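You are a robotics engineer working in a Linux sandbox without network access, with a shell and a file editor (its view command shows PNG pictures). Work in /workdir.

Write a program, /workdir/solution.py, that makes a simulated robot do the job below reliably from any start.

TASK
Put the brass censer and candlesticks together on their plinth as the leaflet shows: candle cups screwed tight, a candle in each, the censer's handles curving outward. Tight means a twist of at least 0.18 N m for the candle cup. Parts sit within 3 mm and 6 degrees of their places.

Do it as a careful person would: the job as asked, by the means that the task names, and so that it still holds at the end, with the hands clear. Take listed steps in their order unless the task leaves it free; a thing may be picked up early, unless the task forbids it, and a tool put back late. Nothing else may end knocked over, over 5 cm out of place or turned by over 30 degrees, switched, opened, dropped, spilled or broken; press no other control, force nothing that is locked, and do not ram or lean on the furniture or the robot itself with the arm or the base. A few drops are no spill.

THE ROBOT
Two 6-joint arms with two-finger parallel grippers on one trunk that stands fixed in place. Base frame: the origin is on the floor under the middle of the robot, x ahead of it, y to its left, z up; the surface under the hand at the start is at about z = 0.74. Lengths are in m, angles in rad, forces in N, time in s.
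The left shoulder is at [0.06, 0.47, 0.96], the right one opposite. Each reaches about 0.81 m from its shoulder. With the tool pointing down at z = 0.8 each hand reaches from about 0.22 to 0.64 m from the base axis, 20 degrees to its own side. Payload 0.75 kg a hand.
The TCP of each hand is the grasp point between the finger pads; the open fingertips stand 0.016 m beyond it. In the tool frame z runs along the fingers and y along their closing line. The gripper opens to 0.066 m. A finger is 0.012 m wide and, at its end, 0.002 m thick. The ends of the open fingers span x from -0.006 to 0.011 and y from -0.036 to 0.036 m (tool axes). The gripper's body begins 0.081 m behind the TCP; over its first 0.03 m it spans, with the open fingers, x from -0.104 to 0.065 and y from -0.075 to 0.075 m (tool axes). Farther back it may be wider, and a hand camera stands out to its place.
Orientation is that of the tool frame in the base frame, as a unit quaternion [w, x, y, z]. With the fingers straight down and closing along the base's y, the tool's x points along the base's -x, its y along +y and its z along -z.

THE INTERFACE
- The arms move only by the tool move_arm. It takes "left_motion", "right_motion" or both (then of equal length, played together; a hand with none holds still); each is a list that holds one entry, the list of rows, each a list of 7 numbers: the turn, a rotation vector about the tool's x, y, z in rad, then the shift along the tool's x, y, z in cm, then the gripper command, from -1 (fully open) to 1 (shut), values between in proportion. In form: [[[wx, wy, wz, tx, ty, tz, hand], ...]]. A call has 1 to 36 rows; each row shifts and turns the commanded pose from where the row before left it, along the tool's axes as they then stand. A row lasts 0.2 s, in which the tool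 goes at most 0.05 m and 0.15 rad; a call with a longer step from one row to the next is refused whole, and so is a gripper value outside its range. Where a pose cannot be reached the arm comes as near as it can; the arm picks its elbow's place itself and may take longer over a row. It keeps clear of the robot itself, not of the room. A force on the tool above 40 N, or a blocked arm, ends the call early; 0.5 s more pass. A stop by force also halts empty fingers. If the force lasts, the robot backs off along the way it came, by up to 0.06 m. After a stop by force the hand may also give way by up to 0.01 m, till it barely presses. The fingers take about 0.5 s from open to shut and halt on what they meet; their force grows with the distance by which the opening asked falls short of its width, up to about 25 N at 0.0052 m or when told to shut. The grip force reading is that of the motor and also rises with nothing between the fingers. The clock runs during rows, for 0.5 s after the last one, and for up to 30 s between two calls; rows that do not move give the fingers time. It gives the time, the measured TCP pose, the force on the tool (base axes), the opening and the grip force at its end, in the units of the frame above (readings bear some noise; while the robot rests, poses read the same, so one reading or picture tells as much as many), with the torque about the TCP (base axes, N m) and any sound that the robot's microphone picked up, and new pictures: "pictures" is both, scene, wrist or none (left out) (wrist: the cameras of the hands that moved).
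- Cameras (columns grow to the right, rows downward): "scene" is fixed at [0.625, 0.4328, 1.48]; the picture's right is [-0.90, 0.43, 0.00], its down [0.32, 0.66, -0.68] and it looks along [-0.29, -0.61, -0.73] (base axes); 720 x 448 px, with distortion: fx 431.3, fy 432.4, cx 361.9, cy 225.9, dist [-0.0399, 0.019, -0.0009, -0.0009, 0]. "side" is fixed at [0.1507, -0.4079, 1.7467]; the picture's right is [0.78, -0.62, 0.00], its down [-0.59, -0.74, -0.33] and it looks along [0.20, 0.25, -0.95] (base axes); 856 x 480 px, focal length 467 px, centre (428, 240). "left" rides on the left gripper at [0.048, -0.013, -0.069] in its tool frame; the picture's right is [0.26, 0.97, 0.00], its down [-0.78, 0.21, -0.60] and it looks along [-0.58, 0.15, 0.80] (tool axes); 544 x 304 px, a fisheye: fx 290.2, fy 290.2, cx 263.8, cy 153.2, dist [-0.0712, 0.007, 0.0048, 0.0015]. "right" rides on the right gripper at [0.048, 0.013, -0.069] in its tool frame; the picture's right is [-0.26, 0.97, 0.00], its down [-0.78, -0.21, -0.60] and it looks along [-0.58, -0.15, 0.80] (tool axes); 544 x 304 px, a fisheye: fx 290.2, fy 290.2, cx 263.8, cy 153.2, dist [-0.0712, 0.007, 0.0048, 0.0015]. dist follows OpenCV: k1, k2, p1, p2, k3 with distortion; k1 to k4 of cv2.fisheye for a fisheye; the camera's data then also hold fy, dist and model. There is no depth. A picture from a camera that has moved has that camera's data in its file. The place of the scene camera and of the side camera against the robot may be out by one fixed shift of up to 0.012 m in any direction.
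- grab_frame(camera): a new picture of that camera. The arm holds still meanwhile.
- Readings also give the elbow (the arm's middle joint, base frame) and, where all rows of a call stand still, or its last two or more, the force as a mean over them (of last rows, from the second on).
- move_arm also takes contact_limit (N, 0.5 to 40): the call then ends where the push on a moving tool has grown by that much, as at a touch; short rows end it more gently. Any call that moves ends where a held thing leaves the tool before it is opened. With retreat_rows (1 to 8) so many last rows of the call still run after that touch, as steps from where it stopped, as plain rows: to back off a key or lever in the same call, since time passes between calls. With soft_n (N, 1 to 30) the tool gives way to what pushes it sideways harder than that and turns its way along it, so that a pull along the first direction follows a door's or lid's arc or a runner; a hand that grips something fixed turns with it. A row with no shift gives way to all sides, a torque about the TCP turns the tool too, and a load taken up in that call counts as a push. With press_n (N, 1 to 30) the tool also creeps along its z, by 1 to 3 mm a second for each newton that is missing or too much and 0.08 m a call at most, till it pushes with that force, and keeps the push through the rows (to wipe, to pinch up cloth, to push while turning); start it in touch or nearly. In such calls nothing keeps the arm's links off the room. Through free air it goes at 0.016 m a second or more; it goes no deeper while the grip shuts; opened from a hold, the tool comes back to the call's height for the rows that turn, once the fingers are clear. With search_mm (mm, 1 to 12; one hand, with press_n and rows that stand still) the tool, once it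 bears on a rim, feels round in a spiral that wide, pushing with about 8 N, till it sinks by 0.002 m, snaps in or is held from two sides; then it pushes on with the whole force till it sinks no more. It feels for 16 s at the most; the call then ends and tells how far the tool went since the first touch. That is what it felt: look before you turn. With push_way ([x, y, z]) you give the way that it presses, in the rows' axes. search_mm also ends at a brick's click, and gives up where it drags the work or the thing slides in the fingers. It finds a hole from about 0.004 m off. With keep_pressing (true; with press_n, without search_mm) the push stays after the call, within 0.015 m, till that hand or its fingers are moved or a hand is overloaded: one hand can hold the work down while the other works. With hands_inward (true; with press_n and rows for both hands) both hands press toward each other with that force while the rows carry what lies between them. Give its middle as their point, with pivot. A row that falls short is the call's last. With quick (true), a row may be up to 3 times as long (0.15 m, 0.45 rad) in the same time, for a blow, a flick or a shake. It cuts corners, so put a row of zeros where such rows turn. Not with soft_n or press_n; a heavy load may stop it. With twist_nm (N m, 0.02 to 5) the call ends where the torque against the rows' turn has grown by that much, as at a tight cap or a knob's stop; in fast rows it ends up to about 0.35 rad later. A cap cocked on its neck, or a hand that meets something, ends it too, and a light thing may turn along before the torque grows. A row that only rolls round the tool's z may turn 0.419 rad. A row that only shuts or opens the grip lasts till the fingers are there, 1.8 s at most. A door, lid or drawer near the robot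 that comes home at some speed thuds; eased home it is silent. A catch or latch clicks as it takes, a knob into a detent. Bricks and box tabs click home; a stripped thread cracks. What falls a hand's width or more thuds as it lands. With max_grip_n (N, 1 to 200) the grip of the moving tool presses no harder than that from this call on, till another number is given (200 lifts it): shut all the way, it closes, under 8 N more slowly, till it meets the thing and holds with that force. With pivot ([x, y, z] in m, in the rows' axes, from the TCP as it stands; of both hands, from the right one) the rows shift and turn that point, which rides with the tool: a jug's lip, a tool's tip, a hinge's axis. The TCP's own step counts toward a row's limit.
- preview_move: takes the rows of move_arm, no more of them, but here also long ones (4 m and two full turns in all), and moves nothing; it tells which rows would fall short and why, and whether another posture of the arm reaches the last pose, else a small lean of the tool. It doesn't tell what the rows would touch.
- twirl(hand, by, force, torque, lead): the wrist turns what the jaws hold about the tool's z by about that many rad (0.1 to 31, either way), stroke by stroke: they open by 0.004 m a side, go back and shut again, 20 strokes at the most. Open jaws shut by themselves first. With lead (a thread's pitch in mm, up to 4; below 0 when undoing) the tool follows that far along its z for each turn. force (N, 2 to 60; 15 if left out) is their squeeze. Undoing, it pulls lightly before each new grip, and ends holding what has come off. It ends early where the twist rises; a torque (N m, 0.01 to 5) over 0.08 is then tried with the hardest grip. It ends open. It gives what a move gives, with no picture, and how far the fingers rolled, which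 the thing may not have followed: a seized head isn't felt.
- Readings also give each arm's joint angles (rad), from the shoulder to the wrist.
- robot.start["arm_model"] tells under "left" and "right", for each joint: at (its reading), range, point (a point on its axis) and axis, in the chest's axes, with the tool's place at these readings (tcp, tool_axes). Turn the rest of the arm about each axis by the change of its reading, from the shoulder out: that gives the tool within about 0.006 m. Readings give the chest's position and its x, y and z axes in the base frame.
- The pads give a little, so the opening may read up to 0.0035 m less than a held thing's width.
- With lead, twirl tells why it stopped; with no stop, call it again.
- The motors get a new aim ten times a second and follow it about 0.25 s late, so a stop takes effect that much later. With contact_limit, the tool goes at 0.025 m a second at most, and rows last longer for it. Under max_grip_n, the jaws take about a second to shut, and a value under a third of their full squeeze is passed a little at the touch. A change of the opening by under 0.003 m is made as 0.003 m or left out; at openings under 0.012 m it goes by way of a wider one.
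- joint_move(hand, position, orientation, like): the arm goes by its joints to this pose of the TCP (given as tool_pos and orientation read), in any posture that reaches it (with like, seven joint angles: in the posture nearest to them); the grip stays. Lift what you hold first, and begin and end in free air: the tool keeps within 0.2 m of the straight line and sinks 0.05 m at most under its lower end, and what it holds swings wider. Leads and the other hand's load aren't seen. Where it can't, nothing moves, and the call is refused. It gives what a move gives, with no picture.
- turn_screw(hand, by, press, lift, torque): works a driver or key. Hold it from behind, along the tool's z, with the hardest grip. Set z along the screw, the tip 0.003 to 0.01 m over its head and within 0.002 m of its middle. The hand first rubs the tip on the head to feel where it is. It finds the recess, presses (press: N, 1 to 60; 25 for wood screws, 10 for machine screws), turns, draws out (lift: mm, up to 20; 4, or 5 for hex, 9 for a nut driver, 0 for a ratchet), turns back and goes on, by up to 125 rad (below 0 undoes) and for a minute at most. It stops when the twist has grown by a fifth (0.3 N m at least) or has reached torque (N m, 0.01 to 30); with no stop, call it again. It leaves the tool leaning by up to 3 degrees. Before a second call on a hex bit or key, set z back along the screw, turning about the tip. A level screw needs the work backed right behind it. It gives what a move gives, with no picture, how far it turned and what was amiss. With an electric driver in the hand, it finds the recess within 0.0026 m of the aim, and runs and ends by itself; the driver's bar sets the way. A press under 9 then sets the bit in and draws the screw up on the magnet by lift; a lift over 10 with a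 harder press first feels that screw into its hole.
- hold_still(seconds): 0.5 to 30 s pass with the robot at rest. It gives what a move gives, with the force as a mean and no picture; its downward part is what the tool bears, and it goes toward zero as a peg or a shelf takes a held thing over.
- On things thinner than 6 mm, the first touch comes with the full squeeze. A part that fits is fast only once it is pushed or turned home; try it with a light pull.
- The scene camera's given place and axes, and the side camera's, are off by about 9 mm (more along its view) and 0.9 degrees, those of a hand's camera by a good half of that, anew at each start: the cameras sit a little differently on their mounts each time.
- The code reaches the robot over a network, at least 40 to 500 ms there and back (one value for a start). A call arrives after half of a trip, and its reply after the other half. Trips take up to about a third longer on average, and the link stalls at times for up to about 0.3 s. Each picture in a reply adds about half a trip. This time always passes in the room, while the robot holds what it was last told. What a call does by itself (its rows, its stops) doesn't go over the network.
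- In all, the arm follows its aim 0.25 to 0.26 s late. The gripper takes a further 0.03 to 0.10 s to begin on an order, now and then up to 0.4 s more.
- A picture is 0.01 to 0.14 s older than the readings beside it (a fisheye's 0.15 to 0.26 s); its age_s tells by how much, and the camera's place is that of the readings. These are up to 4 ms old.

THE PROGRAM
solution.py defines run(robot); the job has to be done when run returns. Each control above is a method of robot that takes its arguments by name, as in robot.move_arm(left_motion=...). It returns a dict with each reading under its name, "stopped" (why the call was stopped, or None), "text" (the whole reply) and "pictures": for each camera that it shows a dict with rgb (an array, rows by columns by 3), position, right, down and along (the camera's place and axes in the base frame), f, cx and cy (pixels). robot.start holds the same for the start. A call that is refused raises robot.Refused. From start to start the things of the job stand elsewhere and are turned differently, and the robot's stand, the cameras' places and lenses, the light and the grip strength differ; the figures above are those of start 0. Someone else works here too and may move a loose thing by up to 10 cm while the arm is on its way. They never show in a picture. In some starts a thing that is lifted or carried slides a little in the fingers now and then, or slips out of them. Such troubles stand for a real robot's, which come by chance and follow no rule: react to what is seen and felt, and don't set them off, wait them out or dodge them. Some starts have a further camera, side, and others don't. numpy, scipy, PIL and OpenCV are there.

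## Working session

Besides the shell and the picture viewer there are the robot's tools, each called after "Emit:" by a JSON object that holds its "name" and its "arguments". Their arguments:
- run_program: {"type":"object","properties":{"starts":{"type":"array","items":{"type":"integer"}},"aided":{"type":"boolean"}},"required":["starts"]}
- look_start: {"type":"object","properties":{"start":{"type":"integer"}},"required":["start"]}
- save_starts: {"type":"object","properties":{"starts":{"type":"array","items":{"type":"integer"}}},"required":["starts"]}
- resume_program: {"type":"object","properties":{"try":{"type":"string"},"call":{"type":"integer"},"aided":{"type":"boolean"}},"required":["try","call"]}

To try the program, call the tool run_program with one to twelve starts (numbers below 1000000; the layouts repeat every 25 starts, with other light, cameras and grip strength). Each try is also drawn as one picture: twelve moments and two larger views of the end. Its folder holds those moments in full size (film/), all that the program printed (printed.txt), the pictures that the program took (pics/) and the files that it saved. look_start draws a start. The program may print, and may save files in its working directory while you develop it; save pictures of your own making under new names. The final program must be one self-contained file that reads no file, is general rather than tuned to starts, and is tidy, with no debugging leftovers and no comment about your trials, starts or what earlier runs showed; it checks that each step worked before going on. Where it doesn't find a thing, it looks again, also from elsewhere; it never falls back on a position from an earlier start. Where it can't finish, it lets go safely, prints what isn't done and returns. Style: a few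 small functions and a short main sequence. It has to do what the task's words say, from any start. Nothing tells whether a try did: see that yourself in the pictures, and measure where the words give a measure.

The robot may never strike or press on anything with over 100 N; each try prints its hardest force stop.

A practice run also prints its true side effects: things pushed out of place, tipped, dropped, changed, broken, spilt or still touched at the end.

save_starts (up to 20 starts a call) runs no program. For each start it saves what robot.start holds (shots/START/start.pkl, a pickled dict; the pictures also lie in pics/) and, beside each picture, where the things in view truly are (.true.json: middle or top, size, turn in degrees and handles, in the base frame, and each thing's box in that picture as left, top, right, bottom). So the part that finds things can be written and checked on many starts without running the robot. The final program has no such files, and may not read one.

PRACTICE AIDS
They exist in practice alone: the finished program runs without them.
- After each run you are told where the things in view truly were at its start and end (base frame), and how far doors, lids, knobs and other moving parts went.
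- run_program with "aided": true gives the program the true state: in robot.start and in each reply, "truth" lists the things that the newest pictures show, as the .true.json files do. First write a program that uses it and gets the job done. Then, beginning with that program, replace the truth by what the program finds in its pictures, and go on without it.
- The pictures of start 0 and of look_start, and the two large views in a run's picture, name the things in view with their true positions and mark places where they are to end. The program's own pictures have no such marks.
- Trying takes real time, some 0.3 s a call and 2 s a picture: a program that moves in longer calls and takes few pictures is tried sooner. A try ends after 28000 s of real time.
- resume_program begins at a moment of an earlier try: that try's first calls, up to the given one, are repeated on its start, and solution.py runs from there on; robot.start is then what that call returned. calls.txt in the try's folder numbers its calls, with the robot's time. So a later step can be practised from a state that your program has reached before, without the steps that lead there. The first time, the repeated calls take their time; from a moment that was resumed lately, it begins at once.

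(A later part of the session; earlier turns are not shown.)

View /workdir/tmp/a.png

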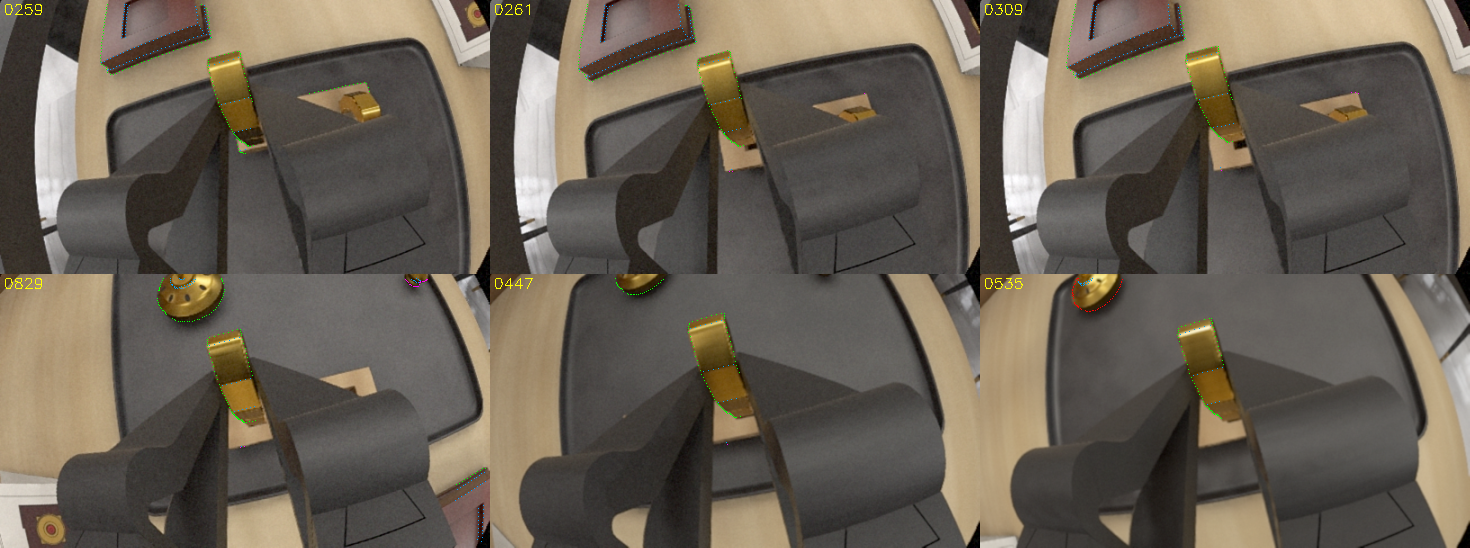

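```bash
cd /workdir; ls; ls src tmp runs | head -120; wc -l src/*.py; cat src/k_handle.py
```

```text
build.py
pics
runs
shots
solution.py
src
start0
tmp
runs:
003_start0
004_start25
005_start25
006_start2
009_start10
010_start1
010_start12
010_start7
011_start0
012_start0
013_start0
014_start0
015_start0
016_start0
017_start0
018_start0
019_start1
019_start10
019_start17
019_start3
020_start102
020_start104
020_start105
020_start106
020_start107
020_start108
020_start109
020_start111
020_start112
020_start113
020_start114
020_start115
021_start0
022_start12
022_start5
023_start12
023_start5
024_start12
024_start5
025_start15
025_start5
026_start116
026_start117
026_start118
026_start119
026_start120
026_start121
026_start122
026_start123
027_start124
027_start125
027_start126
027_start127
027_start128
027_start129
027_start130
027_start131
027_start132
027_start133
028_start135
028_start137
028_start140
028_start143
028_start144
028_start145
028_start156
028_start158
029_start135
029_start140
029_start143
029_start144
029_start145
029_start156
030_start143
031_start160
031_start161
031_start162
031_start163
031_start164
031_start165
031_start166
031_start167
031_start168
031_start169
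031_start170
031_start171
032_start173
032_start185
032_start189
032_start192
033_start167
034_start167
035_start167
036_start168
037_start200
037_start201
037_start202
037_start203
037_start204
037_start205
037_start206
037_start207
037_start208
037_start209
037_start210
037_start211
038_start208
038_start216
038_start219
038_start221
038_start224
038_start233

src:
a_geom.py
b_shape.py
c_parts.py
d_view.py
e_fit.py
    81 src/a_geom.py
   140 src/b_shape.py
    86 src/c_parts.py
    72 src/d_view.py
   151 src/e_fit.py
   155 src/f_world.py
   376 src/g_arm.py
    79 src/h_travel.py
   103 src/i_find.py
   104 src/i_stray.py
   144 src/j_search.py
   303 src/k_handle.py
    88 src/l_screw.py
   240 src/m_job.py
    51 src/z_harness.py
  2173 total
# ---------------------------------------------------------------- picking and placing

def fingertip(kind):
    """The point of the hand that is to meet a part's pinch; for a cup it lies on the wrist's axis."""
    return PAD * [not kind.thread, 1, 1]


def tilt(hand):
    """How far the fingers point away from straight down."""
    return np.pi - lean(hand)


def grasps(kind, pose):
    """The hand's poses in a part's frame by which it can be taken where it lies, each with its drawback."""
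    floor = apply(pose, kind.shape.dots)[:, 2].min() + MM
    tips = np.array([(x * MM, side * opening_for(kind, pose) / 2, 16 * MM) for x in (-1, 9) for side in (-1, 1)])
    pitches = np.array([7, 14, 21, 30, 40, 48, 55, 62, 70, 80, 90, 100, 110, 142, 150, 160, 180])
    for turn, x, z, drawback in kind.flats or [(turn, *kind.grip, 0) for turn in range(0, 360, 15)]:
        for pitch in [0, *pitches, *-pitches[0 if kind.flats else 5:]]:
            grasp = downward(np.array([x, 0, z]) * MM, turn * DEG, pitch * DEG) @ frame(-fingertip(kind))
            hand = pose @ grasp
            if tilt(hand) < 46 * DEG and abs(hand[2, 1]) < 0.55:
                short = floor - apply(hand, tips)[:, 2].min()
                askew = abs(hand[2, 1]) * (12 if kind.flats else 5)
                yield grasp @ frame(-UP * np.clip(short, 0, 5 * MM)), drawback + askew + max(short / MM - 5, 0)


def opening_for(kind, pose=np.eye(4)):
    """How wide the fingers go round a part; one that has fallen over may lie close to other things."""
    return min(WIDEST, (kind.width + (16 if lean(pose) < 30 * DEG else 10)) * MM)


def strain(arm, room, pose, kind, boxes):
    """How badly a hand pose suits for taking or leaving a part; under 1 is good, over 10 will not do."""
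    joints, miss = arm.solve(pose)
    if miss > 1 * MM:
        return 20 + miss / MM
    miss = arm.solve(raised(pose, (kind.entry + 15) * MM), joints)[1]
    clearance = min(room.clearance(raised(pose, lift), boxes) for lift in (0, 0.02))
    balks = sum(length(gap(pose, balk) * np.repeat([1, 0.05], 3)) < 0.018 for balk in arm.world.balks)
    freedom = abs(np.linalg.det(unit(arm.hand_at(joints)[1][:3, [0, 1, 4]].T)))
    stretch = 2 * (1 - joints[2]) if kind.thread and tilt(pose) > 4 * DEG else 0.7 - joints[2]
    return (3 * miss / MM + 12 * np.exp(-clearance / (3 * MM)) + 4 * max(0, stretch)
            + 6 * max(0, 0.6 - freedom) + 0.03 * joints[5] ** 2 + 0.1 * abs(joints[3]) + 3 * balks)


class Planner:
    """Chooses how an arm is to take a part and in which of several poses it is to leave it."""

    def __init__(self, arm, part):
        self.arm, self.kind, self.room, self.rated = arm, part.kind, Room(arm.world, part), {}
        self.boxes = hand_boxes(opening_for(part.kind, part.pose))

    def rate(self, hand, across=np.zeros(3)):
        key = tuple(np.round(hand[:3].ravel(), 3))
        if key not in self.rated:
            self.rated[key] = strain(self.arm, self.room, hand, self.kind, self.boxes)
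        return self.rated[key] + (hand[:3, 0] @ across) ** 2

    def plan(self, pose, goals, across=np.zeros(3)):
        """The cost, the grasp and the goal that serve best. At the goal the camera should look square to across."""
        options, best = [], (np.inf, None, None)
        for grasp, drawback in grasps(self.kind, pose):
            tilts, camera_low = np.array([tilt(pose @ grasp), tilt(goals[0] @ grasp)]), (goals[0] @ grasp)[2, 0] < -0.55
            awkward = 3 * (tilts.sum() - abs(lean(pose) - lean(goals[0]))) + 0.4 * (tilts > 4 * DEG).sum()
            options.append((drawback + awkward + 7 * camera_low, grasp))
        for least, grasp in sorted(options, key=lambda option: option[0]):
            if least < best[0] and (first := least + self.rate(pose @ grasp)) < best[0]:
                best = min([best] + [(first + self.rate(goal @ grasp, across), grasp, goal) for goal in goals],
                           key=lambda option: option[0])
        return best

    def tipping(self, pose, spots):
        """The cost, the grasp and the pose in which to let a part go, so that it settles more nearly upright."""
        kind, ways = self.kind, [(np.inf, None, None)]
        picks = sorted(((drawback + self.rate(pose @ grasp), grasp) for grasp, drawback in grasps(kind, pose)),
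                       key=lambda pick: -pick[0])
        for first, grasp in {tuple(grasp[2, :3].round(1)): (cost, grasp) for cost, grasp in picks}.values():
            for pitch in np.arange(-80, 81, 5) * DEG:
                held, short = (downward(UP, 0, share * pitch) @ inverse(grasp) for share in (1, 0.85))
                settled = max(lean(resting(kind, held)), lean(resting(kind, short)))
                for spot, turn in product(spots, turned(np.eye(4), 30 * DEG)) if settled < lean(pose) - 0.8 else ():
                    goal = standing_on(kind, (turn @ held)[:3, :3], spot)
                    height = max(0, 0.007 - self.room.clearance(goal @ grasp, self.boxes))
                    if (least := first + 100 * height + 5 * settled + lean(held)) < ways[-1][0] and height < 0.06:
                        way = least + self.rate(raised(goal, height) @ grasp), grasp, raised(goal, height)
                        ways.append(min(way, ways[-1], key=lambda way: way[0]))
        return ways[-1]


def gripped(part, hand, grasp):
    """A part's pose once the closing fingers have centred and squared it."""
    local, held = inverse(hand) @ part.pose, apply(grasp, PAD)
    axes = local[:3, :3]
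    normal = axes @ grasp[:3, 1] if part.kind.flats else unit(np.eye(3)[1] - axes[1, 2] * axes[:, 2])
    axes = turn_onto(normal, np.eye(3)[1]) @ axes
    return hand @ frame(apply(local, held) * [1, 0, 1] - axes @ held, axes)


def standing_on(kind, axes, place):
    """The pose with these axes in which a part's middle is over a place and its lowest point level with that."""
    return frame(place - np.r_[(axes @ kind.shape.middle)[:2], (kind.shape.dots @ axes[2]).min()], axes)


def resting(kind, pose, place=np.zeros(3)):
    """The pose in which a part, set down as it is turned now, would lie still with its middle over a place."""
    dots, axes = kind.shape.dots, pose[:3, :3]
    faces = ConvexHull(dots - dots.mean(0)).equations
    for _ in range(4):
        axes = turn_onto(axes @ faces[np.argmax(faces[:, :3] @ axes[2] / faces[:, 3]), :3], -UP) @ axes
    upright = min(lean(pose), lean(axes)) < 15 * DEG
    return standing_on(kind, frame(turn=UP * heading(axes))[:3, :3] if upright else axes, place)


def line_up(arm, tip, spot, tolerance):
    """Turns the waist and the wrist till the shoulder alone would bring a point of the hand onto the spot."""
    push = np.zeros(6)
    for tolerance in tolerance * 1.15 ** np.arange(7):
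        joints, point = arm.joints, apply(arm.pose, tip)
        moves = (lever(point - arm.place) @ arm.hand_at(joints)[1]) * [1, 1, 0, 0, 1, 0]
        step = np.linalg.lstsq(moves, spot - point)[0] * [1, 0, 1, 1, 1, 1]
        misses = abs(step) * length(moves.T)
        dbg('  line', (step * length(moves.T))[[0, 4]] * 1000)
        if length(misses) < tolerance:
            break
        push = np.where(misses > tolerance / 2, step + push * (push * step > 0), 0)
        arm.follow([joints + push], free=False)
        push = np.where(abs(arm.joints - joints) < 0.001, np.clip(push, -0.004, 0.004), 0)


def headroom(part):
    """How far a part stands above its pinch."""
    return part.dots[:, 2].max() - apply(part.pose, part.kind.pinch)[2]


def approach(arm, part, grasp):
    """Brings the open fingers down round a part, looking at it on the way."""
    above, sighted = headroom(part) + 0.012, False
    travel(arm, arm.solve(raised(part.pose @ grasp, above + 0.04), stiff=0.1)[0], opening_for(part.kind, part.pose))
    for height in (above + 0.012, above / 2, 0.001):
        arm.look(part)
        sighted = sighted or arm.world.in_sight(part)
        if part.misses > 1 or height < above and (part.gone or not sighted):
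            arm.world.forget(part)
            raise Trouble(f'the {part.kind.name} is not where it was')
        arm.glide(raised(part.pose @ grasp, height), 0.3)


def rake(arm, part):
    """Rolls a lying part, with the open fingers, away from a tray's rim; a second time, the other way."""
    inward = (min((middle - arm.place[:2] for middle in arm.world.trays), key=length) / [1.4, 1]) ** 3
    way, earlier = unit(arm.pose[:3, 1] * [1, 1, 0]), sum(length(b[:3, 3] - arm.place) < 0.02 for b in arm.world.balks)
    goal = frame(way * 0.022 * np.sign(way[:2] @ inward) * (-1) ** earlier + UP * MM) @ arm.pose
    room, boxes = Room(arm.world, part), hand_boxes(arm.opening)
    dbg('RAKE', gap(goal, arm.pose)[:3] * 1000, [round(room.clearance(pose, boxes) * 1000) for pose in (arm.pose, goal)])
    if min(room.clearance(pose, boxes) for pose in (arm.pose, goal)) > 2 * MM:
        arm.glide(goal, 0.2, free=False)


def seize(arm, part, tip):
    """Brings the point tip between the open fingers onto a part's pinch, and shuts them unless they are held off."""
    kind = part.kind
    for last in (False, False, False, True):
        arm.look()
        if apply(arm.pose, tip)[2] - apply(part.pose, kind.pinch)[2] < 5 * MM:
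            line_up(arm, tip, apply(part.pose, kind.pinch), 0.8 * MM)
        off = apply(part.pose, kind.pinch) - apply(arm.pose, tip)
        dbg('pick off', -off * 1000)
        if last or length(off * [1, 1, 0.6]) < 2.5 * MM:
            break
        arm.glide(frame(off) @ arm.pose, 0.3)
    arm.relax()
    held_off, hand = off[2] < -4.2 * MM, arm.pose
    if held_off and lean(part.pose) > 45 * DEG and apply(hand, 0.016 * UP)[2] < TRAY + 0.018:
        rake(arm, part)
    elif off[2] > -6 * MM:
        arm.set_opening(0)
    dbg('closed', round(arm.width / MM, 1), arm.reply[arm.side + '_finger_force'])
    if not arm.holds(kind):
        arm.world.balks.append(hand)
        arm.world.forget(part)
        raise Trouble(f'the {kind.name} is not between the fingers')


def pick(arm, part, grasp):
    """Takes a part and lifts it clear."""
    approach(arm, part, grasp)
    seize(arm, part, apply(inverse(grasp), part.kind.pinch))
    part.origin = part.parent, part.local
    arm.world.put(part, arm, gripped(part, arm.pose, grasp), spread_of((0.7, 0.5, 0.4), (0.5, 0.5, 1)))
    arm.world.loosen(part, arm.play(spread_of(1, 3)) * np.sin(lean(part.pose)) ** 2)
    before = part.local  # dbg
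    arm.look()
    arm.glide(raised(arm.pose, 0.035), 0.3)
    arm.look()
    dbg('in hand', part.seen, gap(part.local, before) * U, round(arm.width / MM, 1))


def seated_heights(arm):
    """The least and the most that the load may seem to be above its seat once it is in; a slanting hand sees worse."""
    return np.array([-6 * MM, arm.load.kind.leeway]) + np.array([-4, 1.5]) * MM * (tilt(arm.pose) > 30 * DEG)


def lower(arm, target, entry, searches):
    """Lets the part in the hand down till it bears on something lightly; tells how high above its target.

    Where it catches too high, the hand may feel round for the way on, so many times at the most.
    """
    part, (least, most), stalls, axis = arm.load, seated_heights(arm), 0, None
    while (height := part.place[2] - target[2, 3]) > least and (stalls < 2 or searches and height > most):
        depth = 0.004 + 0.0015 * stalls
        if stalls >= 2:
            arm.feel_round()
            searches, axis = searches - 1, None
        elif height > entry - 0.003 or height < 0.004:
            arm.dip(depth)
        else:
            axis = frame(part.place, target[:3, :3]) if axis is None else axis
            arm.glide(raised(axis, part.place[2] - depth - axis[2, 3]) @ inverse(part.local), 0.2, free=False)
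        stalls = stalls + 1 if height - (part.place[2] - target[2, 3]) < 0.001 else 0
        dbg('  down', stalls, searches, gap(part.pose, target) * U)
    arm.relax()
    arm.world.loosen(part, arm.play(spread_of((0.2, 0.1, 0.2), (0.1, 0.5, 0.2))))
    return height


def make_sure_of(arm, bearer, near):
    """Looks whether the thing that is to take a part is still there; from near by it has to show."""
    root = bearer.root
    root.doubted = False
    arm.look(bearer)
    sights = [body.seen for body in arm.world.bodies if body.root is root]
    if root.doubted or bearer.gone or not any(sights) and (False in sights or near):
        root.doubted = True
        raise Trouble(f'the {bearer.kind.name} is not where it was')


def insert(arm, parent, seat):
    """Brings the part in the hand onto its seat, a pose on the parent, trying again a little aside where it catches."""
    part = arm.load
    entry = part.kind.entry * MM if parent else 0.005

    def target(height=0.0):
        return raised(parent.pose @ seat if parent else seat, height)

    def hand(height):
        return target(height) @ inverse(part.local)

    back = frame(unit(hand(0)[:3, 0] * [1, 1, 0]) * -0.015)
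    travel(arm, arm.solve(back @ hand(entry + 0.04), stiff=0.1)[0], 0)
    for height, near in ((0.022, False), (0.012, True)):
        if parent:
            make_sure_of(arm, parent, near)
        else:
            arm.look()
        arm.glide(hand(entry + height), 0.3)
    for attempt in range(14):
        aside = frame(turn=UP * 2.4 * attempt)[:3, 0] * 0.5 * MM * np.sqrt(max(0, attempt - 1))
        arm.look()
        arm.glide(frame(aside) @ hand(entry + 0.005), 0.3)
        if parent:
            arm.look()
            line_up(arm, part.local[:3, 3], target(entry)[:3, 3] + aside, 0.5 * MM)
        searches = parent and {FOOT: 2, PLINTH: attempt > 2}.get(parent.kind)
        felt = lower(arm, target(), entry if parent else -np.inf, searches or 0)
        arm.look()
        dbg('lowered', part.kind.name, attempt, gap(part.pose, target()) * U)
        seen, (least, most) = part.place[2] - target()[2, 3], seated_heights(arm)
        if not parent or seen > least and min(felt, seen + 0.002) < most:
            return
        arm.glide(hand(entry + 0.012), 0.3, free=False)
        if seen < least:
            break
        arm.world.loosen(parent, spread_of((0.2, 0.2, 0), (0, 0, 0.1)))
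    parent.root.doubted = True
    raise Trouble(f'the {part.kind.name} does not go in')


def release(arm, part, parent):
    """Lets go of a part, draws the hand off and looks whether the part has stayed."""
    world = arm.world
    world.put(part, parent, part.pose, spread_of(0.7, 1))
    arm.set_opening(opening_for(part.kind))
    arm.look()
    away = -arm.pose[:3, 2] if tilt(arm.pose) > 42 * DEG else UP
    for step in (away * (headroom(part) + 0.035), unit(arm.pose[:3, 0] * [1, 1, 0]) * -0.02 + UP * 0.015):
        arm.glide(frame(step) @ arm.pose, 0.4)
        arm.look()
        if part.seen:
            return
    if part.seen is False:
        world.forget(part)
        raise Trouble(f'the {part.kind.name} has not stayed where it was put')


def set_down(arm, parent, pose):
    """Leaves the part in the hand in its rack or on the table."""
    part = arm.load
    insert(arm, parent, pose)
    release(arm, part, parent)
    arm.world.put(part, parent, levelled(part.kind, part.pose), spread_of(0.7, (0.2, 0.2, 1)))
```

```bash
cd /workdir; cat src/m_job.py; cat build.py; cat tmp/steal.py; cat tmp/ed.py
```

```text
# ---------------------------------------------------------------- the job

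def lies_at(part, goals):
    """Whether a part is at one of these poses, or screwed down from there."""
    off = min((gap(part.pose, goal) for goal in goals), key=lambda off: length(off[3:]))
    off[2] -= np.clip(off[2], -part.kind.thread * MM, part.kind.leeway - 3 * MM)
    caught = part.kind in BROAD and part.seen and lean(part.pose) > 4 * DEG
    return length(off[:3]) < 4 * MM and length(off[3:]) < 12 * DEG and not caught


class Job:
    def __init__(self, robot):
        self.world = World()
        self.left, self.right = self.arms = [Arm(robot, self.world, side) for side in ('left', 'right')]
        self.fitted, self.bare = [], None

    def take_turn(self, side):
        """Parks the other arm and gives the one of this side."""
        park(self.left if side == 'right' else self.right)
        return getattr(self, side)

    def free_hands(self):
        """Puts what a hand still holds back or, failing that, on a bare place, and opens fingers that are shut."""
        for arm in self.arms:
            if part := arm.load:
                origin, part.origin = part.origin, None
                set_down(arm, *origin or (None, resting(part.kind, part.pose, self.spots(part, arm)[0])))
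            elif arm.opening == 0:
                arm.set_opening(min(WIDEST, max(arm.width + 0.016, 0.04)))

    def survey(self):
        """Finds the plinth, all parts, and room to pass a part from hand to hand."""
        for arm in self.arms:
            if not arm.tuned:
                tune(arm)
        for ground in GROUNDS:
            search(self.take_turn(ground.side), ground, ground.kinds)
        if self.bare is None:
            self.world.pegs = [part.place + UP * height for part in self.world.bodies if part.kind in PEGGED
                               for height in (0.005, 0.015, 0.025)]
            self.world.trays = [np.mean([np.mean(tray.area, 1)] + [body.place[:2] for body in self.world.bodies
                                                                   if body.kind in tray.kinds], 0)
                                for tray in (DARK_TRAY, RED_TRAY)]
            self.bare = bare_places(self.take_turn('left'))
        if missing(self.world, [PLINTH]):
            raise Trouble('cannot find the plinth')

    def find_plinth(self, plinth):
        """Finds the plinth anew, and with it all that is on it."""
        world, poses = self.world, [plinth.pose]
        riders = [body for body in world.bodies if body.rests_on(plinth)]
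        world.forget(plinth)
        try:
            search(self.take_turn('right'), MIDDLE, MIDDLE.kinds)
        finally:
            for found in world.of_kind(PLINTH):
                world.forget(found)
                poses = turned(found.pose, np.pi)
            pose = min(poses, key=lambda pose: length(gap(pose, plinth.pose)[3:]))
            world.put(plinth, None, pose, spread_of((3, 3, 0.5), (0.1, 0.1, 1)))
            world.bodies += riders
        plinth.doubted = False

    def free_seats(self, kind):
        """The bearers, and the poses on them, that still lack a part of this kind."""
        seat = frame(np.array([kind.seat[0], 0, kind.seat[1]]) * MM)
        seats = [(bearer, frame(turn=UP * turn) @ seat) for bearer in self.world.of_kind(PLINTH) + self.fitted
                 if bearer.kind is kind.bearer for turn in ((0, np.pi) if kind.seat[0] else (0,))]
        return [(bearer, seat) for bearer, seat in seats
                if all(length(part.place - apply(bearer.pose, seat[:3, 3])) > 0.02
                       for part in self.fitted if part.kind is kind)]

    def find(self, kind, bearer, seat):
        """Looks for a missing part: on its seat, in its rack, round where it was last, then everywhere."""
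        world, last = self.world, self.world.lost.get(kind)
        if last is not None and length((last - apply(bearer.pose, seat[:3, 3]))[:2]) < 0.03:
            recognise(self.right, self.view_of(last, 0), kind, bearer, seat)
        racks = [rack for rack in RACKED if RACKED[rack] is kind]
        grounds = sorted(GROUNDS, key=lambda ground: not {kind, *racks} & set(ground.kinds))
        for rack in [body for body in world.bodies if body.kind in racks and body.misses]:
            world.forget(rack)
        if missing(world, racks):
            search(self.take_turn(grounds[0].side), grounds[0], racks)
        for ground in ([] if last is None else [ground_round(last)]) + grounds:
            if missing(world, [kind]):
                hunt(self.take_turn(ground.side), ground, kind)
        if missing(world, [kind]):
            raise Trouble(f'cannot find the {kind.name}')

    def view_of(self, place, turn, slant=0.45):
        """The right hand looks at a place over the plinth from close by."""
        arm = self.take_turn('right')
        look_at(arm, *place[:2], bearing_of(arm, place) + turn, 0.11, place[2], slant)
        return arm.look()

    def spots(self, part, giver):
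        """A few bare places, away from other things, that this hand and the right one reach well; the best first."""
        room = KDTree(Room(self.world, part).dots[:, :2]).query(self.bare[:, :2])[0]
        stretch = np.maximum(*[length(self.bare - arm.shoulder) for arm in (giver, self.right)]).clip(0.48)
        spots = []
        for index in np.argsort(stretch + 3 * np.maximum(0.06 - room, 0) + (room < 0.04)):
            if not spots or room[index] > 0.04 and length(self.bare[index] - spots).min() > 0.04:
                spots.append(self.bare[index])
        return spots[:4]

    def routes(self, planner, pose, bearer, seat):
        """The right hand's best way to take a part from this pose: its cost, the grasp, the bearer and the goal.

        A handle that lies may go by way of its rack.
        """
        world, kind = self.world, planner.kind
        across = bearer.pose[:3, 0] * (bearer.kind is PLINTH)
        routes = [(*planner.plan(pose, turned(bearer.pose @ seat, kind.period), across), bearer)]
        if kind is HANDLE and lean(pose) > 45 * DEG:
            routes = [route for route in routes if route[1] is not None and abs(route[1][1, 1]) > 0.5]
            routes += [(*planner.plan(pose, turned(hole, np.pi)), rack) for rack, hole in free_holes(world, kind)]
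        return min(routes, key=lambda route: route[0] + 2 * (route[3] is not bearer), default=(np.inf,) * 4)

    def tip_over(self, arm, part):
        """Turns a part as near to upright as one hold allows, and lets it settle from close above a bare place."""
        cost, grasp, goal = Planner(arm, part).tipping(part.pose, self.spots(part, arm)[:2])
        dbg('tip', arm.side, part.kind.name, 'cost %.1f' % cost, cost < 30 and (round(tilt(part.pose @ grasp) / DEG), round(tilt(goal @ grasp) / DEG), round(lean(goal) / DEG), goal[:3, 3].round(3)))
        if cost < 30:
            pick(self.take_turn(arm.side), part, grasp)
            insert(arm, None, goal)
            release(arm, part, None)
        self.world.forget(part)
        raise Trouble(f'the {part.kind.name} could not be raised from where it lay')

    def bring_near(self, arm, part, bearer, seat):
        """An arm sets a part down on a bare place; one that lies, turned so that the right hand can raise it."""
        giver, taker, spots = Planner(arm, part), Planner(self.right, part), self.spots(part, arm)
        rest = resting(part.kind, part.pose)
        if lean(rest) < 45 * DEG:
            cost, grasp, goal = giver.plan(part.pose, turned(frame(spots[0]) @ rest, 0))
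        else:
            ways = [giver.plan(part.pose, [frame(spot, UP * turn * DEG) @ rest])
                    for spot in spots for turn in range(0, 360, 30)]
            onward = [self.routes(taker, goal, bearer, seat)[0] if cost < 25 else np.inf for cost, _, goal in ways]
            if min(onward) > 15:
                self.tip_over(arm, part)
            cost, grasp, goal = ways[np.argmin(np.add(onward, [way[0] for way in ways]))]
        dbg('near', arm.side, part.kind.name, 'cost %.1f' % cost, cost < 25 and (round(tilt(part.pose @ grasp) / DEG), round(tilt(goal @ grasp) / DEG), goal[:3, 3].round(3)))
        if cost < 25:
            pick(self.take_turn(arm.side), part, grasp)
            set_down(arm, None, goal)

    def carry(self, part, bearer, seat):
        """The right hand brings a part to its seat, or a stage nearer to it; the left passes it over if need be."""
        arm, spot = self.right, self.spots(part, self.left)[0]
        cost, grasp, goal, parent = self.routes(Planner(arm, part), part.pose, bearer, seat)
        far = length(part.place - arm.shoulder) > length(spot - arm.shoulder) + 0.03 and part.place[1] > -0.15
        if far and (cost > 3 or tilt(part.pose @ grasp) > 0.1) or cost > 7 and lean(part.pose) > 45 * DEG:
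            self.bring_near(self.left if far else arm, part, bearer, seat)
            cost, grasp, goal, parent = self.routes(Planner(arm, part), part.pose, bearer, seat)
        if cost > 20:
            self.world.forget(part)
            raise Trouble(f'cannot reach the {part.kind.name} or its place')
        dbg('plan', part.kind.name, 'cost %.1f' % cost, round(tilt(part.pose @ grasp) / DEG), round(tilt(goal @ grasp) / DEG), parent.kind.name)
        goal = inverse(parent.pose) @ goal
        pick(self.take_turn('right'), part, grasp)
        insert(arm, parent, goal)
        if not part.kind.thread or tilt(arm.pose) > 25 * DEG:
            release(arm, part, parent)

    def fit_one(self, kind, bearer, seat):
        """Brings a loose part of the kind to its seat."""
        world, arm = self.world, self.right
        if missing(world, [kind]):
            self.find(kind, bearer, seat)
        for body in world.bodies:
            if body.parent is None:
                world.loosen(body, spread_of((1, 1, 0), (0, 0, 0.4)))
        goals = turned(bearer.pose @ seat, kind.period)
        part = min((part for part in world.of_kind(kind) if part not in self.fitted),
                   key=lambda part: (not lies_at(part, goals), length(part.place - arm.shoulder)))
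        if not lies_at(part, goals):
            self.carry(part, bearer, seat)
        if part.parent not in (arm, bearer) and not lies_at(part, goals):
            self.carry(part, bearer, seat)
        if kind.thread:
            screw_on(self.take_turn('right') if arm.load is None else arm, part, bearer)
        dbg('left', kind.name, part.seen, gap(part.pose, bearer.pose @ seat)[:3] * 1000, round(lean(part.pose) / DEG, 1))
        if not lies_at(part, turned(bearer.pose @ seat, kind.period)):
            raise Trouble(f'the {kind.name} does not sit in its place')
        place = [*part.place[:2], apply(bearer.pose, seat[:3, 3])[2] - kind.thread * MM]
        world.put(part, bearer, frame(place, UP * heading(part.pose)), spread_of(0.7, (0.2, 0.2, 1)))
        self.fitted.append(part)
        if kind in BROAD and part.origin and lean(part.origin[1]) < 5 * DEG:
            self.bare = np.vstack([self.bare, part.origin[1][:3, 3]])

    def check(self):
        """Looks whether the topmost parts are still in place, as they can be only if all is sound below."""
        for count, part in enumerate(self.fitted, 1):
            topmost = all(length((part.place - later.place)[:2]) > 0.02 for later in self.fitted[count:])
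            if topmost and not any(self.view_of(part.place, turn * DEG, 0.9) and part.seen for turn in (0, 50, -50)):
                self.world.forget(part)
                self.fitted = [other for other in self.fitted if other in self.world.bodies]
                raise Trouble(f'the {part.kind.name} is no longer in its place')

    def work(self):
        """Does what is still to be done."""
        self.free_hands()
        if self.bare is None or missing(self.world, [PLINTH]):
            self.survey()
        for plinth in self.world.of_kind(PLINTH):
            if plinth.doubted:
                self.find_plinth(plinth)
                self.check()
        for kind in ORDER:
            while seats := self.free_seats(kind):
                save_state(kind.name, self)  # dbg
                self.fit_one(kind, *seats[0])
        self.check()

    def leave(self):
        """Lets go of all and takes the hands away."""
        self.free_hands()
        for arm in self.arms:
            park(arm)


def succeeds(step, robot):
    try:
        step()
    except (Trouble, robot.Refused) as trouble:
        print(trouble)
        dbg('TROUBLE', trouble)
        return False
    return True


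def run(robot):
    job, failures = Job(robot), []
    while not (done := succeeds(job.work, robot)) and failures.count(len(job.fitted)) < 8:
        failures.append(len(job.fitted))
    any(succeeds(job.leave, robot) for _ in range(3))
    if not done:
        lacking = [kind.name for kind in ORDER if sum(part.kind is kind for part in job.fitted) < 1 + (kind in PAIRS)]
        print('Not done:', ', '.join(lacking) or 'the last check')
"""python build.py [experiment.py | RUN:CALL]...: dev build; python build.py final: tidy build."""
import glob, re, sys
src = ''.join(open(f).read() for f in sorted(glob.glob('/workdir/src/[a-y]_*.py')))
if 'final' in sys.argv:
    src = ''.join(l for l in src.splitlines(True) if not l.lstrip().startswith('dbg(') and not l.rstrip().endswith('# dbg')).rstrip() + '\n'
else:
    src = src.replace('job, failures = Job(robot)', 'job, failures = resumed(robot)')
    src += '\nmain = run\n' + open('/workdir/src/z_harness.py').read()
    for arg in sys.argv[1:]:
        if ':' in arg: src += 'RESUME = (%r, %s)\n' % (sorted(glob.glob('/workdir/runs/%s*' % arg.split(':')[0]))[0].split('/')[-1], arg.split(':')[1])
        else: src += open(arg).read()
compile(src, 'solution.py', 'exec')
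open('/workdir/solution.py', 'w').write(src); print(len(src.splitlines()), 'lines')
# practice only: takes the fitted bowl away again while the belief stays; then lets each handle fall once
ORDER = (PEDESTAL, BOWL, HANDLE, LID)
_fit_one, _pick, DONE = Job.fit_one, pick, []
def fit_one(self, kind, bearer, seat):
    _fit_one(self, kind, bearer, seat)
    if kind is BOWL and 'steal' not in DONE and int(abs(self.left.robot.start['left_tool_pos'][0]) * 1e4) % 2:
        DONE.append('steal'); dbg('PRACTICE STEAL')
        part, arm = self.fitted[-1], self.right
        local, origin = part.local, part.origin
        _pick(arm, part, Planner(arm, part).plan(part.pose, [origin[1]])[1])
        set_down(arm, *origin)
        self.world.put(part, bearer, bearer.pose @ local, spread_of(0.7, (0.2, 0.2, 1)))
Job.fit_one = fit_one
def pick(arm, part, grasp):
    _pick(arm, part, grasp)
    if part.kind is HANDLE and lean(part.pose) < 0.3 and DONE.count('drop') <= sum(b.kind is HANDLE and b.root.kind is PLINTH for b in arm.world.bodies):
        DONE.append('drop'); dbg('PRACTICE DROP')
        rng = np.random.default_rng(len(LOG))
        arm.glide(nudged(arm.pose, np.r_[rng.normal(size=2) * .002, rng.uniform(0.0, .03), rng.normal(size=2) * .04, 0]), .5)
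        arm.set_opening(opening_for(part.kind))
def sub(f,a,b,n=1):
    p='/workdir/src/'+f+'.py';s=open(p).read()
    assert s.count(a)>=1,(f,a[:60]); assert n==0 or s.count(a)==n,(f,a[:60],s.count(a))
    open(p,'w').write(s.replace(a,b))
def cut(f,a,z,b):
    p='/workdir/src/'+f+'.py';s=open(p).read();i=s.index(a);j=s.index(z,i+1) if z else len(s)
    open(p,'w').write(s[:i]+b+s[j:])
```

```bash
cd /workdir; cat src/f_world.py src/c_parts.py src/l_screw.py
```

```text
# ---------------------------------------------------------------- what is known of the things' places

def carried(arm_to_point, axes=np.eye(3)):
    """How a point moves and turns with a nudge, given in those axes, of the thing that carries it."""
    return np.vstack([lever(arm_to_point), np.eye(6)[3:]]) @ block_diag(axes, axes)


class Body:
    """A thing with its pose on its parent: another thing, a hand or, with none, the table."""

    def __init__(self, kind):
        self.kind, self.parent, self.local = kind, None, np.eye(4)
        self.seen = None        # in the newest picture: True, False, or None if it was out of sight
        self.gone = False       # whether that picture showed nothing like it in its place
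        self.doubted = False    # whether it has to be found anew
        self.sightings, self.misses = 0, 0
        self.origin = None      # its parent and pose before it was last picked up

    @property
    def pose(self):
        return self.local if self.parent is None else self.parent.pose @ self.local

    @property
    def place(self):
        return self.pose[:3, 3]

    @property
    def root(self):
        return self.parent.root if isinstance(self.parent, Body) else self

    def rests_on(self, other):
        return self.parent is other or isinstance(self.parent, Body) and self.parent.rests_on(other)

    def motion(self, point):
        return carried(point - self.place, np.eye(3) if self.parent is None else self.parent.pose[:3, :3])

    def correct(self, step):
        self.local = nudged(self.local, step)

    @property
    def dots(self):
        return apply(self.pose, self.kind.shape.dots)

    def hides(self, eye, points):
        inward = inverse(self.pose)
        return self.kind.shape.hides(apply(inward, eye), apply(inward, points))


class World:
    """A Kalman filter over the poses of all things and the errors of both arms."""

    def __init__(self):
        self.cov, self.slots, self.bodies = np.zeros((0, 0)), {}, []
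        self.back = 0.5         # the farthest x of any thing
        self.pegs = []          # points on the pegs that hold parts on the trays
        self.trays = []         # the x and y of the trays' middles
        self.balks = []         # poses in which a hand failed to take a part
        self.lost = {}          # for each kind, where one was when it went missing

    def reset(self, node, spread):
        """Forgets what was known of a thing or an arm, but for this spread."""
        if node not in self.slots:
            self.slots[node] = slice(len(self.cov), len(self.cov) + len(spread))
            self.cov = block_diag(self.cov, spread)
        self.fade(self.slots[node], 0, spread)

    def fade(self, slot, kept, spread):
        self.cov[slot] *= kept
        self.cov[:, slot] *= kept
        self.cov[slot, slot] += spread

    def loosen(self, body, spread):
        self.fade(self.slots[body], 1, spread)

    def put(self, body, parent, pose, spread):
        """Notes that a body is now on that parent."""
        body.parent, body.local = parent, pose if parent is None else inverse(parent.pose) @ pose
        self.reset(body, spread)
        if body not in self.bodies:
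            self.bodies.append(body)
        return body

    def forget(self, body):
        if body.sightings > 1:
            self.lost[body.kind] = body.place
        self.bodies = [b for b in self.bodies if b is not body and not b.rests_on(body)]

    def of_kind(self, kind):
        return [body for body in self.bodies if body.kind is kind]

    def in_sight(self, body):
        """Whether the newest picture showed the body or, unless it showed it missing, something joined to it."""
        return body.seen or body.misses < 2 and any(b.seen for b in self.bodies if b.root is body.root)

    def motion(self, node, point):
        """How a point that rides on the node moves with each of the unknowns."""
        rows = np.zeros((6, len(self.cov)))
        while node is not None:
            rows[:, self.slots[node]] = node.motion(point)
            node = node.parent
        return rows

    def expect(self, arm, view, body):
        """How a body's pose before the camera moves with the unknowns, its spread, and what may hide the body."""
        view.pose = arm.camera
        link = self.motion(body, body.place) - self.motion(arm, body.place)
        ray = body.place - view.eye
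        noise = spread_of(0.1 + 0.7 * length(ray), 0.02 / body.kind.shape.size)
        noise[:3, :3] += np.outer(ray, ray) * 0.004 ** 2
        others = [arm.pads() if body.parent is arm else arm.fingers()] + [b for b in self.bodies if b is not body]
        return link, link @ self.cov @ link.T + noise, others

    def allow(self, arm, view, body, shift):
        """Loosens a body by the spread shift if the view shows that it has moved."""
        _, tight, others = self.expect(arm, view, body)
        wide = tight + body.motion(body.place) @ shift @ body.motion(body.place).T
        found = fit(view, body.kind, body.pose, wide, others)
        if found and found.good and found.evidence(wide) - found.evidence(tight) > 15:
            unmoved = fit(view, body.kind, body.pose, tight, others)
            dbg('MOVED' if not unmoved or found.met > unmoved.met + 0.09 else 'stays', body.kind.name, gap(found.pose, body.pose) * U, round(found.evidence(wide) - found.evidence(tight)), round(found.met * 100), unmoved and round(unmoved.met * 100))
            if not unmoved or found.met > unmoved.met + 0.09:
                self.loosen(body, shift)
                body.doubted = length(apply(found.pose, body.kind.shape.dots) - body.dots).max() > 6 * MM

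    def measure(self, arm, view, body):
        """Fits one body to the view and learns from it."""
        link, spread, others = self.expect(arm, view, body)
        found = fit(view, body.kind, body.pose, spread, others)
        body.found = found  # dbg
        body.seen, body.gone = found and found.good, found and found.blank
        body.misses = 0 if body.seen else body.misses + (found is not None)
        if body.seen:
            gain = self.cov @ link.T @ np.linalg.inv(np.eye(6) + found.info @ spread)
            step = gain @ found.told
            self.cov = self.cov - gain @ found.info @ link @ self.cov
            self.cov = (self.cov + self.cov.T) / 2
            for node, slot in self.slots.items():
                node.correct(step[slot])
            view.pose = arm.camera
            body.sightings += 1
        return body.seen

    def study(self, arm, view):
        """Fits all bodies to the view: first what is in the hand, then the large and the well known."""
        def order(body):
            size = body.kind.shape.size / length(body.place - view.eye)
            doubt = np.sqrt(np.trace(self.cov[self.slots[body], self.slots[body]][:3, :3]))
            return body.parent is not arm, -size / (doubt + 3 * MM)

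        for body in sorted(self.bodies, key=order):
            body.seen = body.gone = None
            if length(body.place - view.eye) < 0.4 + body.kind.shape.size / 2:
                self.measure(arm, view, body)


# ---------------------------------------------------------------- the parts (mm, z up from the underside)

def spun(*profile, bore=0):
    """A turned solid from its (radius, height) profile, going up the outside."""
    return Solid([(bore, profile[0][1]), *profile, (bore, profile[-1][1])])


@dataclass(eq=False)
class Kind:
    name: str
    shape: Shape
    period: float = 0       # the least turn that leaves it the same; 0 for a round thing
    matter: str = 'brass'
    grip: tuple = (0, 0)    # the x and z at which the fingers take it
    width: float = 0        # its width there
    flats: tuple = ()       # unless it is round, the ways to take it: bearing (degrees), x, z and a drawback
    bearer: object = None   # the kind on which it goes
    seat: tuple = (0, 0)    # its x and z there
    entry: float = 0        # how far above its seat it first meets its bearer
    thread: float = 0       # how far it is screwed down from its seat

    @property
    def pinch(self):
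        return np.array([self.grip[0], 0, self.grip[1]]) * MM

    @property
    def leeway(self):
        """How far above its seat it may seem to be without being caught on anything."""
        return np.clip(self.entry / 4, 3, 5.5) * MM


PLINTH = Kind('plinth', Shape(
    block(155.4, 52, (4.8, 26)), block((-156.3, -119.2), 55.9, (0, 10)), block((119.2, 156.3), 55.9, (0, 10)),
    block(29.8, 22.6, (20, 26), hollow=True),
    block((-137.8, -86.9), 25.6, (20, 26), hollow=True), block((86.9, 137.8), 25.6, (20, 26), hollow=True),
    pitch=4, polished=False), np.pi, 'rosewood')
PEDESTAL = Kind('pedestal', Shape(
    block(28.9, 21.9, (0, 13.2)), spun((18.5, 13.2), (19.7, 17.1), (12.7, 22), (12.9, 27.2), (17.5, 33.7)),
    block(7.7, 4.6, (33.7, 46.3)), pitch=2), np.pi,
    grip=(0, 43), width=15, flats=((90, 0, 43, 0), (270, 0, 43, 0)), bearer=PLINTH, seat=(0, 20), entry=6)
BOWL = Kind('bowl', Shape(
    spun((16.4, 0), (17.9, 3.3), (29.6, 15.6), (30, 23.2), (30, 32.6), (24.8, 41.8), (27.2, 50), (21.5, 50),
         (19.3, 18.3)),
    block((-47, -25), 8.9, (18.1, 35.6)), block((25, 47), 8.9, (18.1, 35.6)),
    block((-43.6, -34.9), 5.2, (20.5, 35.6), hollow=True), block((34.9, 43.6), 5.2, (20.5, 35.6), hollow=True),
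    pitch=2), np.pi, grip=(0, 49), width=54, bearer=PEDESTAL, seat=(0, 34), entry=12)
HANDLE = Kind('handle', Shape(block(4.2, 4.8, (0, 13.7)), Solid(
    [(-4, 13.7), (4, 13.7), (4, 27.7), (8.6, 39.3), (18.2, 47.2), (20.1, 54.3), (15.4, 57.7), (3.6, 49.9),
     (-3.1, 33.7)], (-5.7, 5.7))), 2 * np.pi,
    grip=(3.5, 40), width=11.5, flats=((0, 3.5, 40, 0), (180, 3.5, 40, 3), (90, 0, 25, 4), (270, 0, 25, 4)),
    bearer=BOWL, seat=(39.2, 20.5), entry=15)
LID = Kind('lid', Shape(
    spun((18.4, 0), (18.1, 6), (26.1, 6), (26.4, 15.3), (21.9, 22.4), (9.3, 28.2), (9.3, 30.6), (2.4, 30.6),
         (2.4, 42.2)), pitch=2), grip=(0, 39.5), width=4.6, bearer=BOWL, seat=(0, 44), entry=6)
FINIAL = Kind('finial', Shape(
    spun((8.7, 0), (8.5, 2.3), (7.4, 6.7), (8.5, 8.3), (11.2, 14.4), (7.5, 23.1), (0.3, 32.2))),
    grip=(0, 15), width=21, bearer=LID, seat=(0, 31), entry=11)
FOOT = Kind('candlestick foot', Shape(
    block(24.8, 24.8, (0, 14.2)), spun((21.3, 14.2), (21.7, 17.6), (16.6, 20.8), (17.1, 25.9), (3, 25.9), (3, 103.9)),
    pitch=2), np.pi / 2, grip=(0, 85), width=6, bearer=PLINTH, seat=(112.3, 20), entry=6)
STEM = Kind('stem', Shape(
    spun((8, 0), (11.4, 2.4), (8.7, 5.3), (13.8, 14.3), (13.8, 19.4), (13.2, 24.7), (5.6, 43.3), (8.4, 47.3),
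         (10.9, 51.1), (8, 53), (9.5, 55.9), bore=3.7)),
    grip=(0, 19), width=27.8, bearer=FOOT, seat=(0, 27), entry=77)
PAN = Kind('drip pan', Shape(
    spun((10, 0), (28.7, 2.4), (29.1, 12), (27, 12), (25, 6.5), (13.3, 6.4), (11.1, 9.9), bore=3.7),
    pitch=2.5), grip=(0, 11), width=57, bearer=FOOT, seat=(0, 83), entry=21)
CUP = Kind('candle cup', Shape(
    spun((8, 0), (10.5, 2), (8.2, 4.6), (12.1, 10.2), (13.1, 25.1), (14.3, 28.6), (9.2, 28.6), (8.3, 14.9))),
    grip=(0, 18), width=25.5, bearer=FOOT, seat=(0, 98), entry=6.5, thread=4.6)
CANDLE = Kind('candle', Shape(spun((8, 0), (7.9, 53.4), (3, 60)), pitch=2, polished=False), matter='wax',
              grip=(0, 42), width=16, bearer=CUP, seat=(0, 14.9), entry=14)
HANDLE_RACK = Kind('handle rack', Shape(block(14, 50.2, (0, 17.6)), pitch=3, polished=False), np.pi, 'wood')
CANDLE_RACK = Kind('candle rack', Shape(block(15.1, 50.1, (0, 14.2)), pitch=3, polished=False), np.pi, 'wood')

TABLE, TRAY = 0.740, 0.744
CENSER_PARTS = (PEDESTAL, BOWL, LID, FINIAL, HANDLE_RACK)
CANDLESTICK_PARTS = (FOOT, STEM, PAN, CUP, CANDLE_RACK)
ORDER = (PEDESTAL, BOWL, HANDLE, LID, FINIAL, FOOT, STEM, PAN, CUP, CANDLE)
PAIRS = (HANDLE, FOOT, STEM, PAN, CUP, CANDLE)
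BROAD = (PEDESTAL, BOWL, LID, FOOT)
PEGGED = (FINIAL, STEM, PAN, CUP)
RACKED = {HANDLE_RACK: HANDLE, CANDLE_RACK: CANDLE}
RACK_HOLES = [frame(np.array([0, y, 2.5]) * MM) for y in (-30, 30)]


# ---------------------------------------------------------------- screwing

TIGHT = 0.18                        # N m
FIRM = np.array([2, 0, 0]) * MM     # how far off the wrist's axis, toward the pads' middle, a caught cup is held


def arc(arm, cup, step):
    """The joint path on which the hand goes round a cup's axis, clockwise or back, as far as is free."""
    room, boxes, path = Room(arm.world, cup), hand_boxes(opening_for(CUP)), [arm.joints]
    for angle in np.arange(step, np.sign(step) * 2.93, step):
        if lean(arm.pose) > np.pi - 4 * DEG:
            pose = arm.hand_at(arm.joints + np.eye(6)[5] * angle)[0]
        else:
            pose = frame(cup.place, -UP * angle) @ frame(-cup.place) @ arm.pose
        joints, miss = arm.solve(pose, path[-1])
        stretched = joints[2] < min(0.62, path[-1][2] - 0.001)
        if miss > 0.3 * MM or stretched or room.clearance(pose, boxes) < 2 * MM:
            break
        path.append(joints)
    return path[1:] if len(path) > 2 else []


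def regrip(arm, cup, caught):
    """Opens the fingers, goes back round the cup and takes it anew."""
    arm.set_opening(opening_for(CUP))
    arm.relax()
    arm.world.loosen(cup, spread_of((0.2, 0.2, 1), 0.2))
    while path := arc(arm, cup, -0.1):
        arm.follow(path)
    seize(arm, cup, fingertip(CUP) + FIRM * caught)
    arm.dip(0.004)


def run_down(arm, cup, drags):
    """Turns a cup on as far as the hand can go; tells by how many turns, and whether it has caught.

    The twist that the wrist reads while the cup runs freely is added to drags.
    """
    turns, caught = 0, False
    while not caught and (path := arc(arm, cup, 0.1)):
        before = heading(arm.pose)
        caught = not arm.follow(path, 0.5, free=False, twist_nm=0.1)
        turns += (before - heading(arm.pose) + 0.1) % (2 * np.pi) / (2 * np.pi)
        drags += [] if caught else [arm.twist]
        dbg('stroke %d%% turns' % (100 * turns), caught, round(arm.twist * 100), round(arm.width / MM, 1), arm.joints, cup.local[:3, 3] * 1000)
    return turns, caught


def wrench(arm, cup, wanted, drag):
    """Turns a caught cup slowly on, to a small step past where it resists with the twist wanted; gives the most met."""
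    path, most = arc(arm, cup, 0.05), 0
    for steps in [path[:8] or [arm.joints]] + [[joints] for joints in path[8:14]]:
        stopped = not arm.follow(steps, 0.2, free=False, twist_nm=wanted)
        dbg('firm', stopped, round(wanted * 100), round(arm.twist * 100), round(drag * 100), round(arm.width / MM, 1), round(arm.joints[5], 2))
        if stopped or most >= wanted:
            return wanted
        most = max(most, arm.twist - drag - 0.01)
    return most


def tighten(arm, cup, foot, caught):
    """Screws down the cup between the fingers, stroke by stroke, till a slow turn meets the twist of a tight one."""
    arm.world.put(cup, foot, cup.pose, spread_of(0.5, 0.5))
    arm.dip(0.004)
    turns, drags, margin = 0, [0.08], 0.04
    while turns < 9:
        if not caught:
            stroke, caught = run_down(arm, cup, drags)
        elif (twist := wrench(arm, cup, TIGHT + margin, np.median(drags))) < TIGHT + margin:
            stroke, caught = 0.4, twist > 0.11
            margin = max(0.01, margin - 0.01 * caught)
        else:
            return
        turns += max(stroke, 0.1)
        regrip(arm, cup, caught)
    raise Trouble('the candle cup does not get tight')


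def screw_on(arm, cup, foot):
    """Takes hold of a cup that sits on its rod, unless it is in the hand, screws it tight and lets go."""
    if anew := arm.load is None:
        grasp = Planner(arm, cup).plan(cup.pose, [cup.pose])[1]
        approach(arm, cup, grasp)
        seize(arm, cup, fingertip(CUP) + FIRM)
    tighten(arm, cup, foot, anew)
    release(arm, cup, foot)
```

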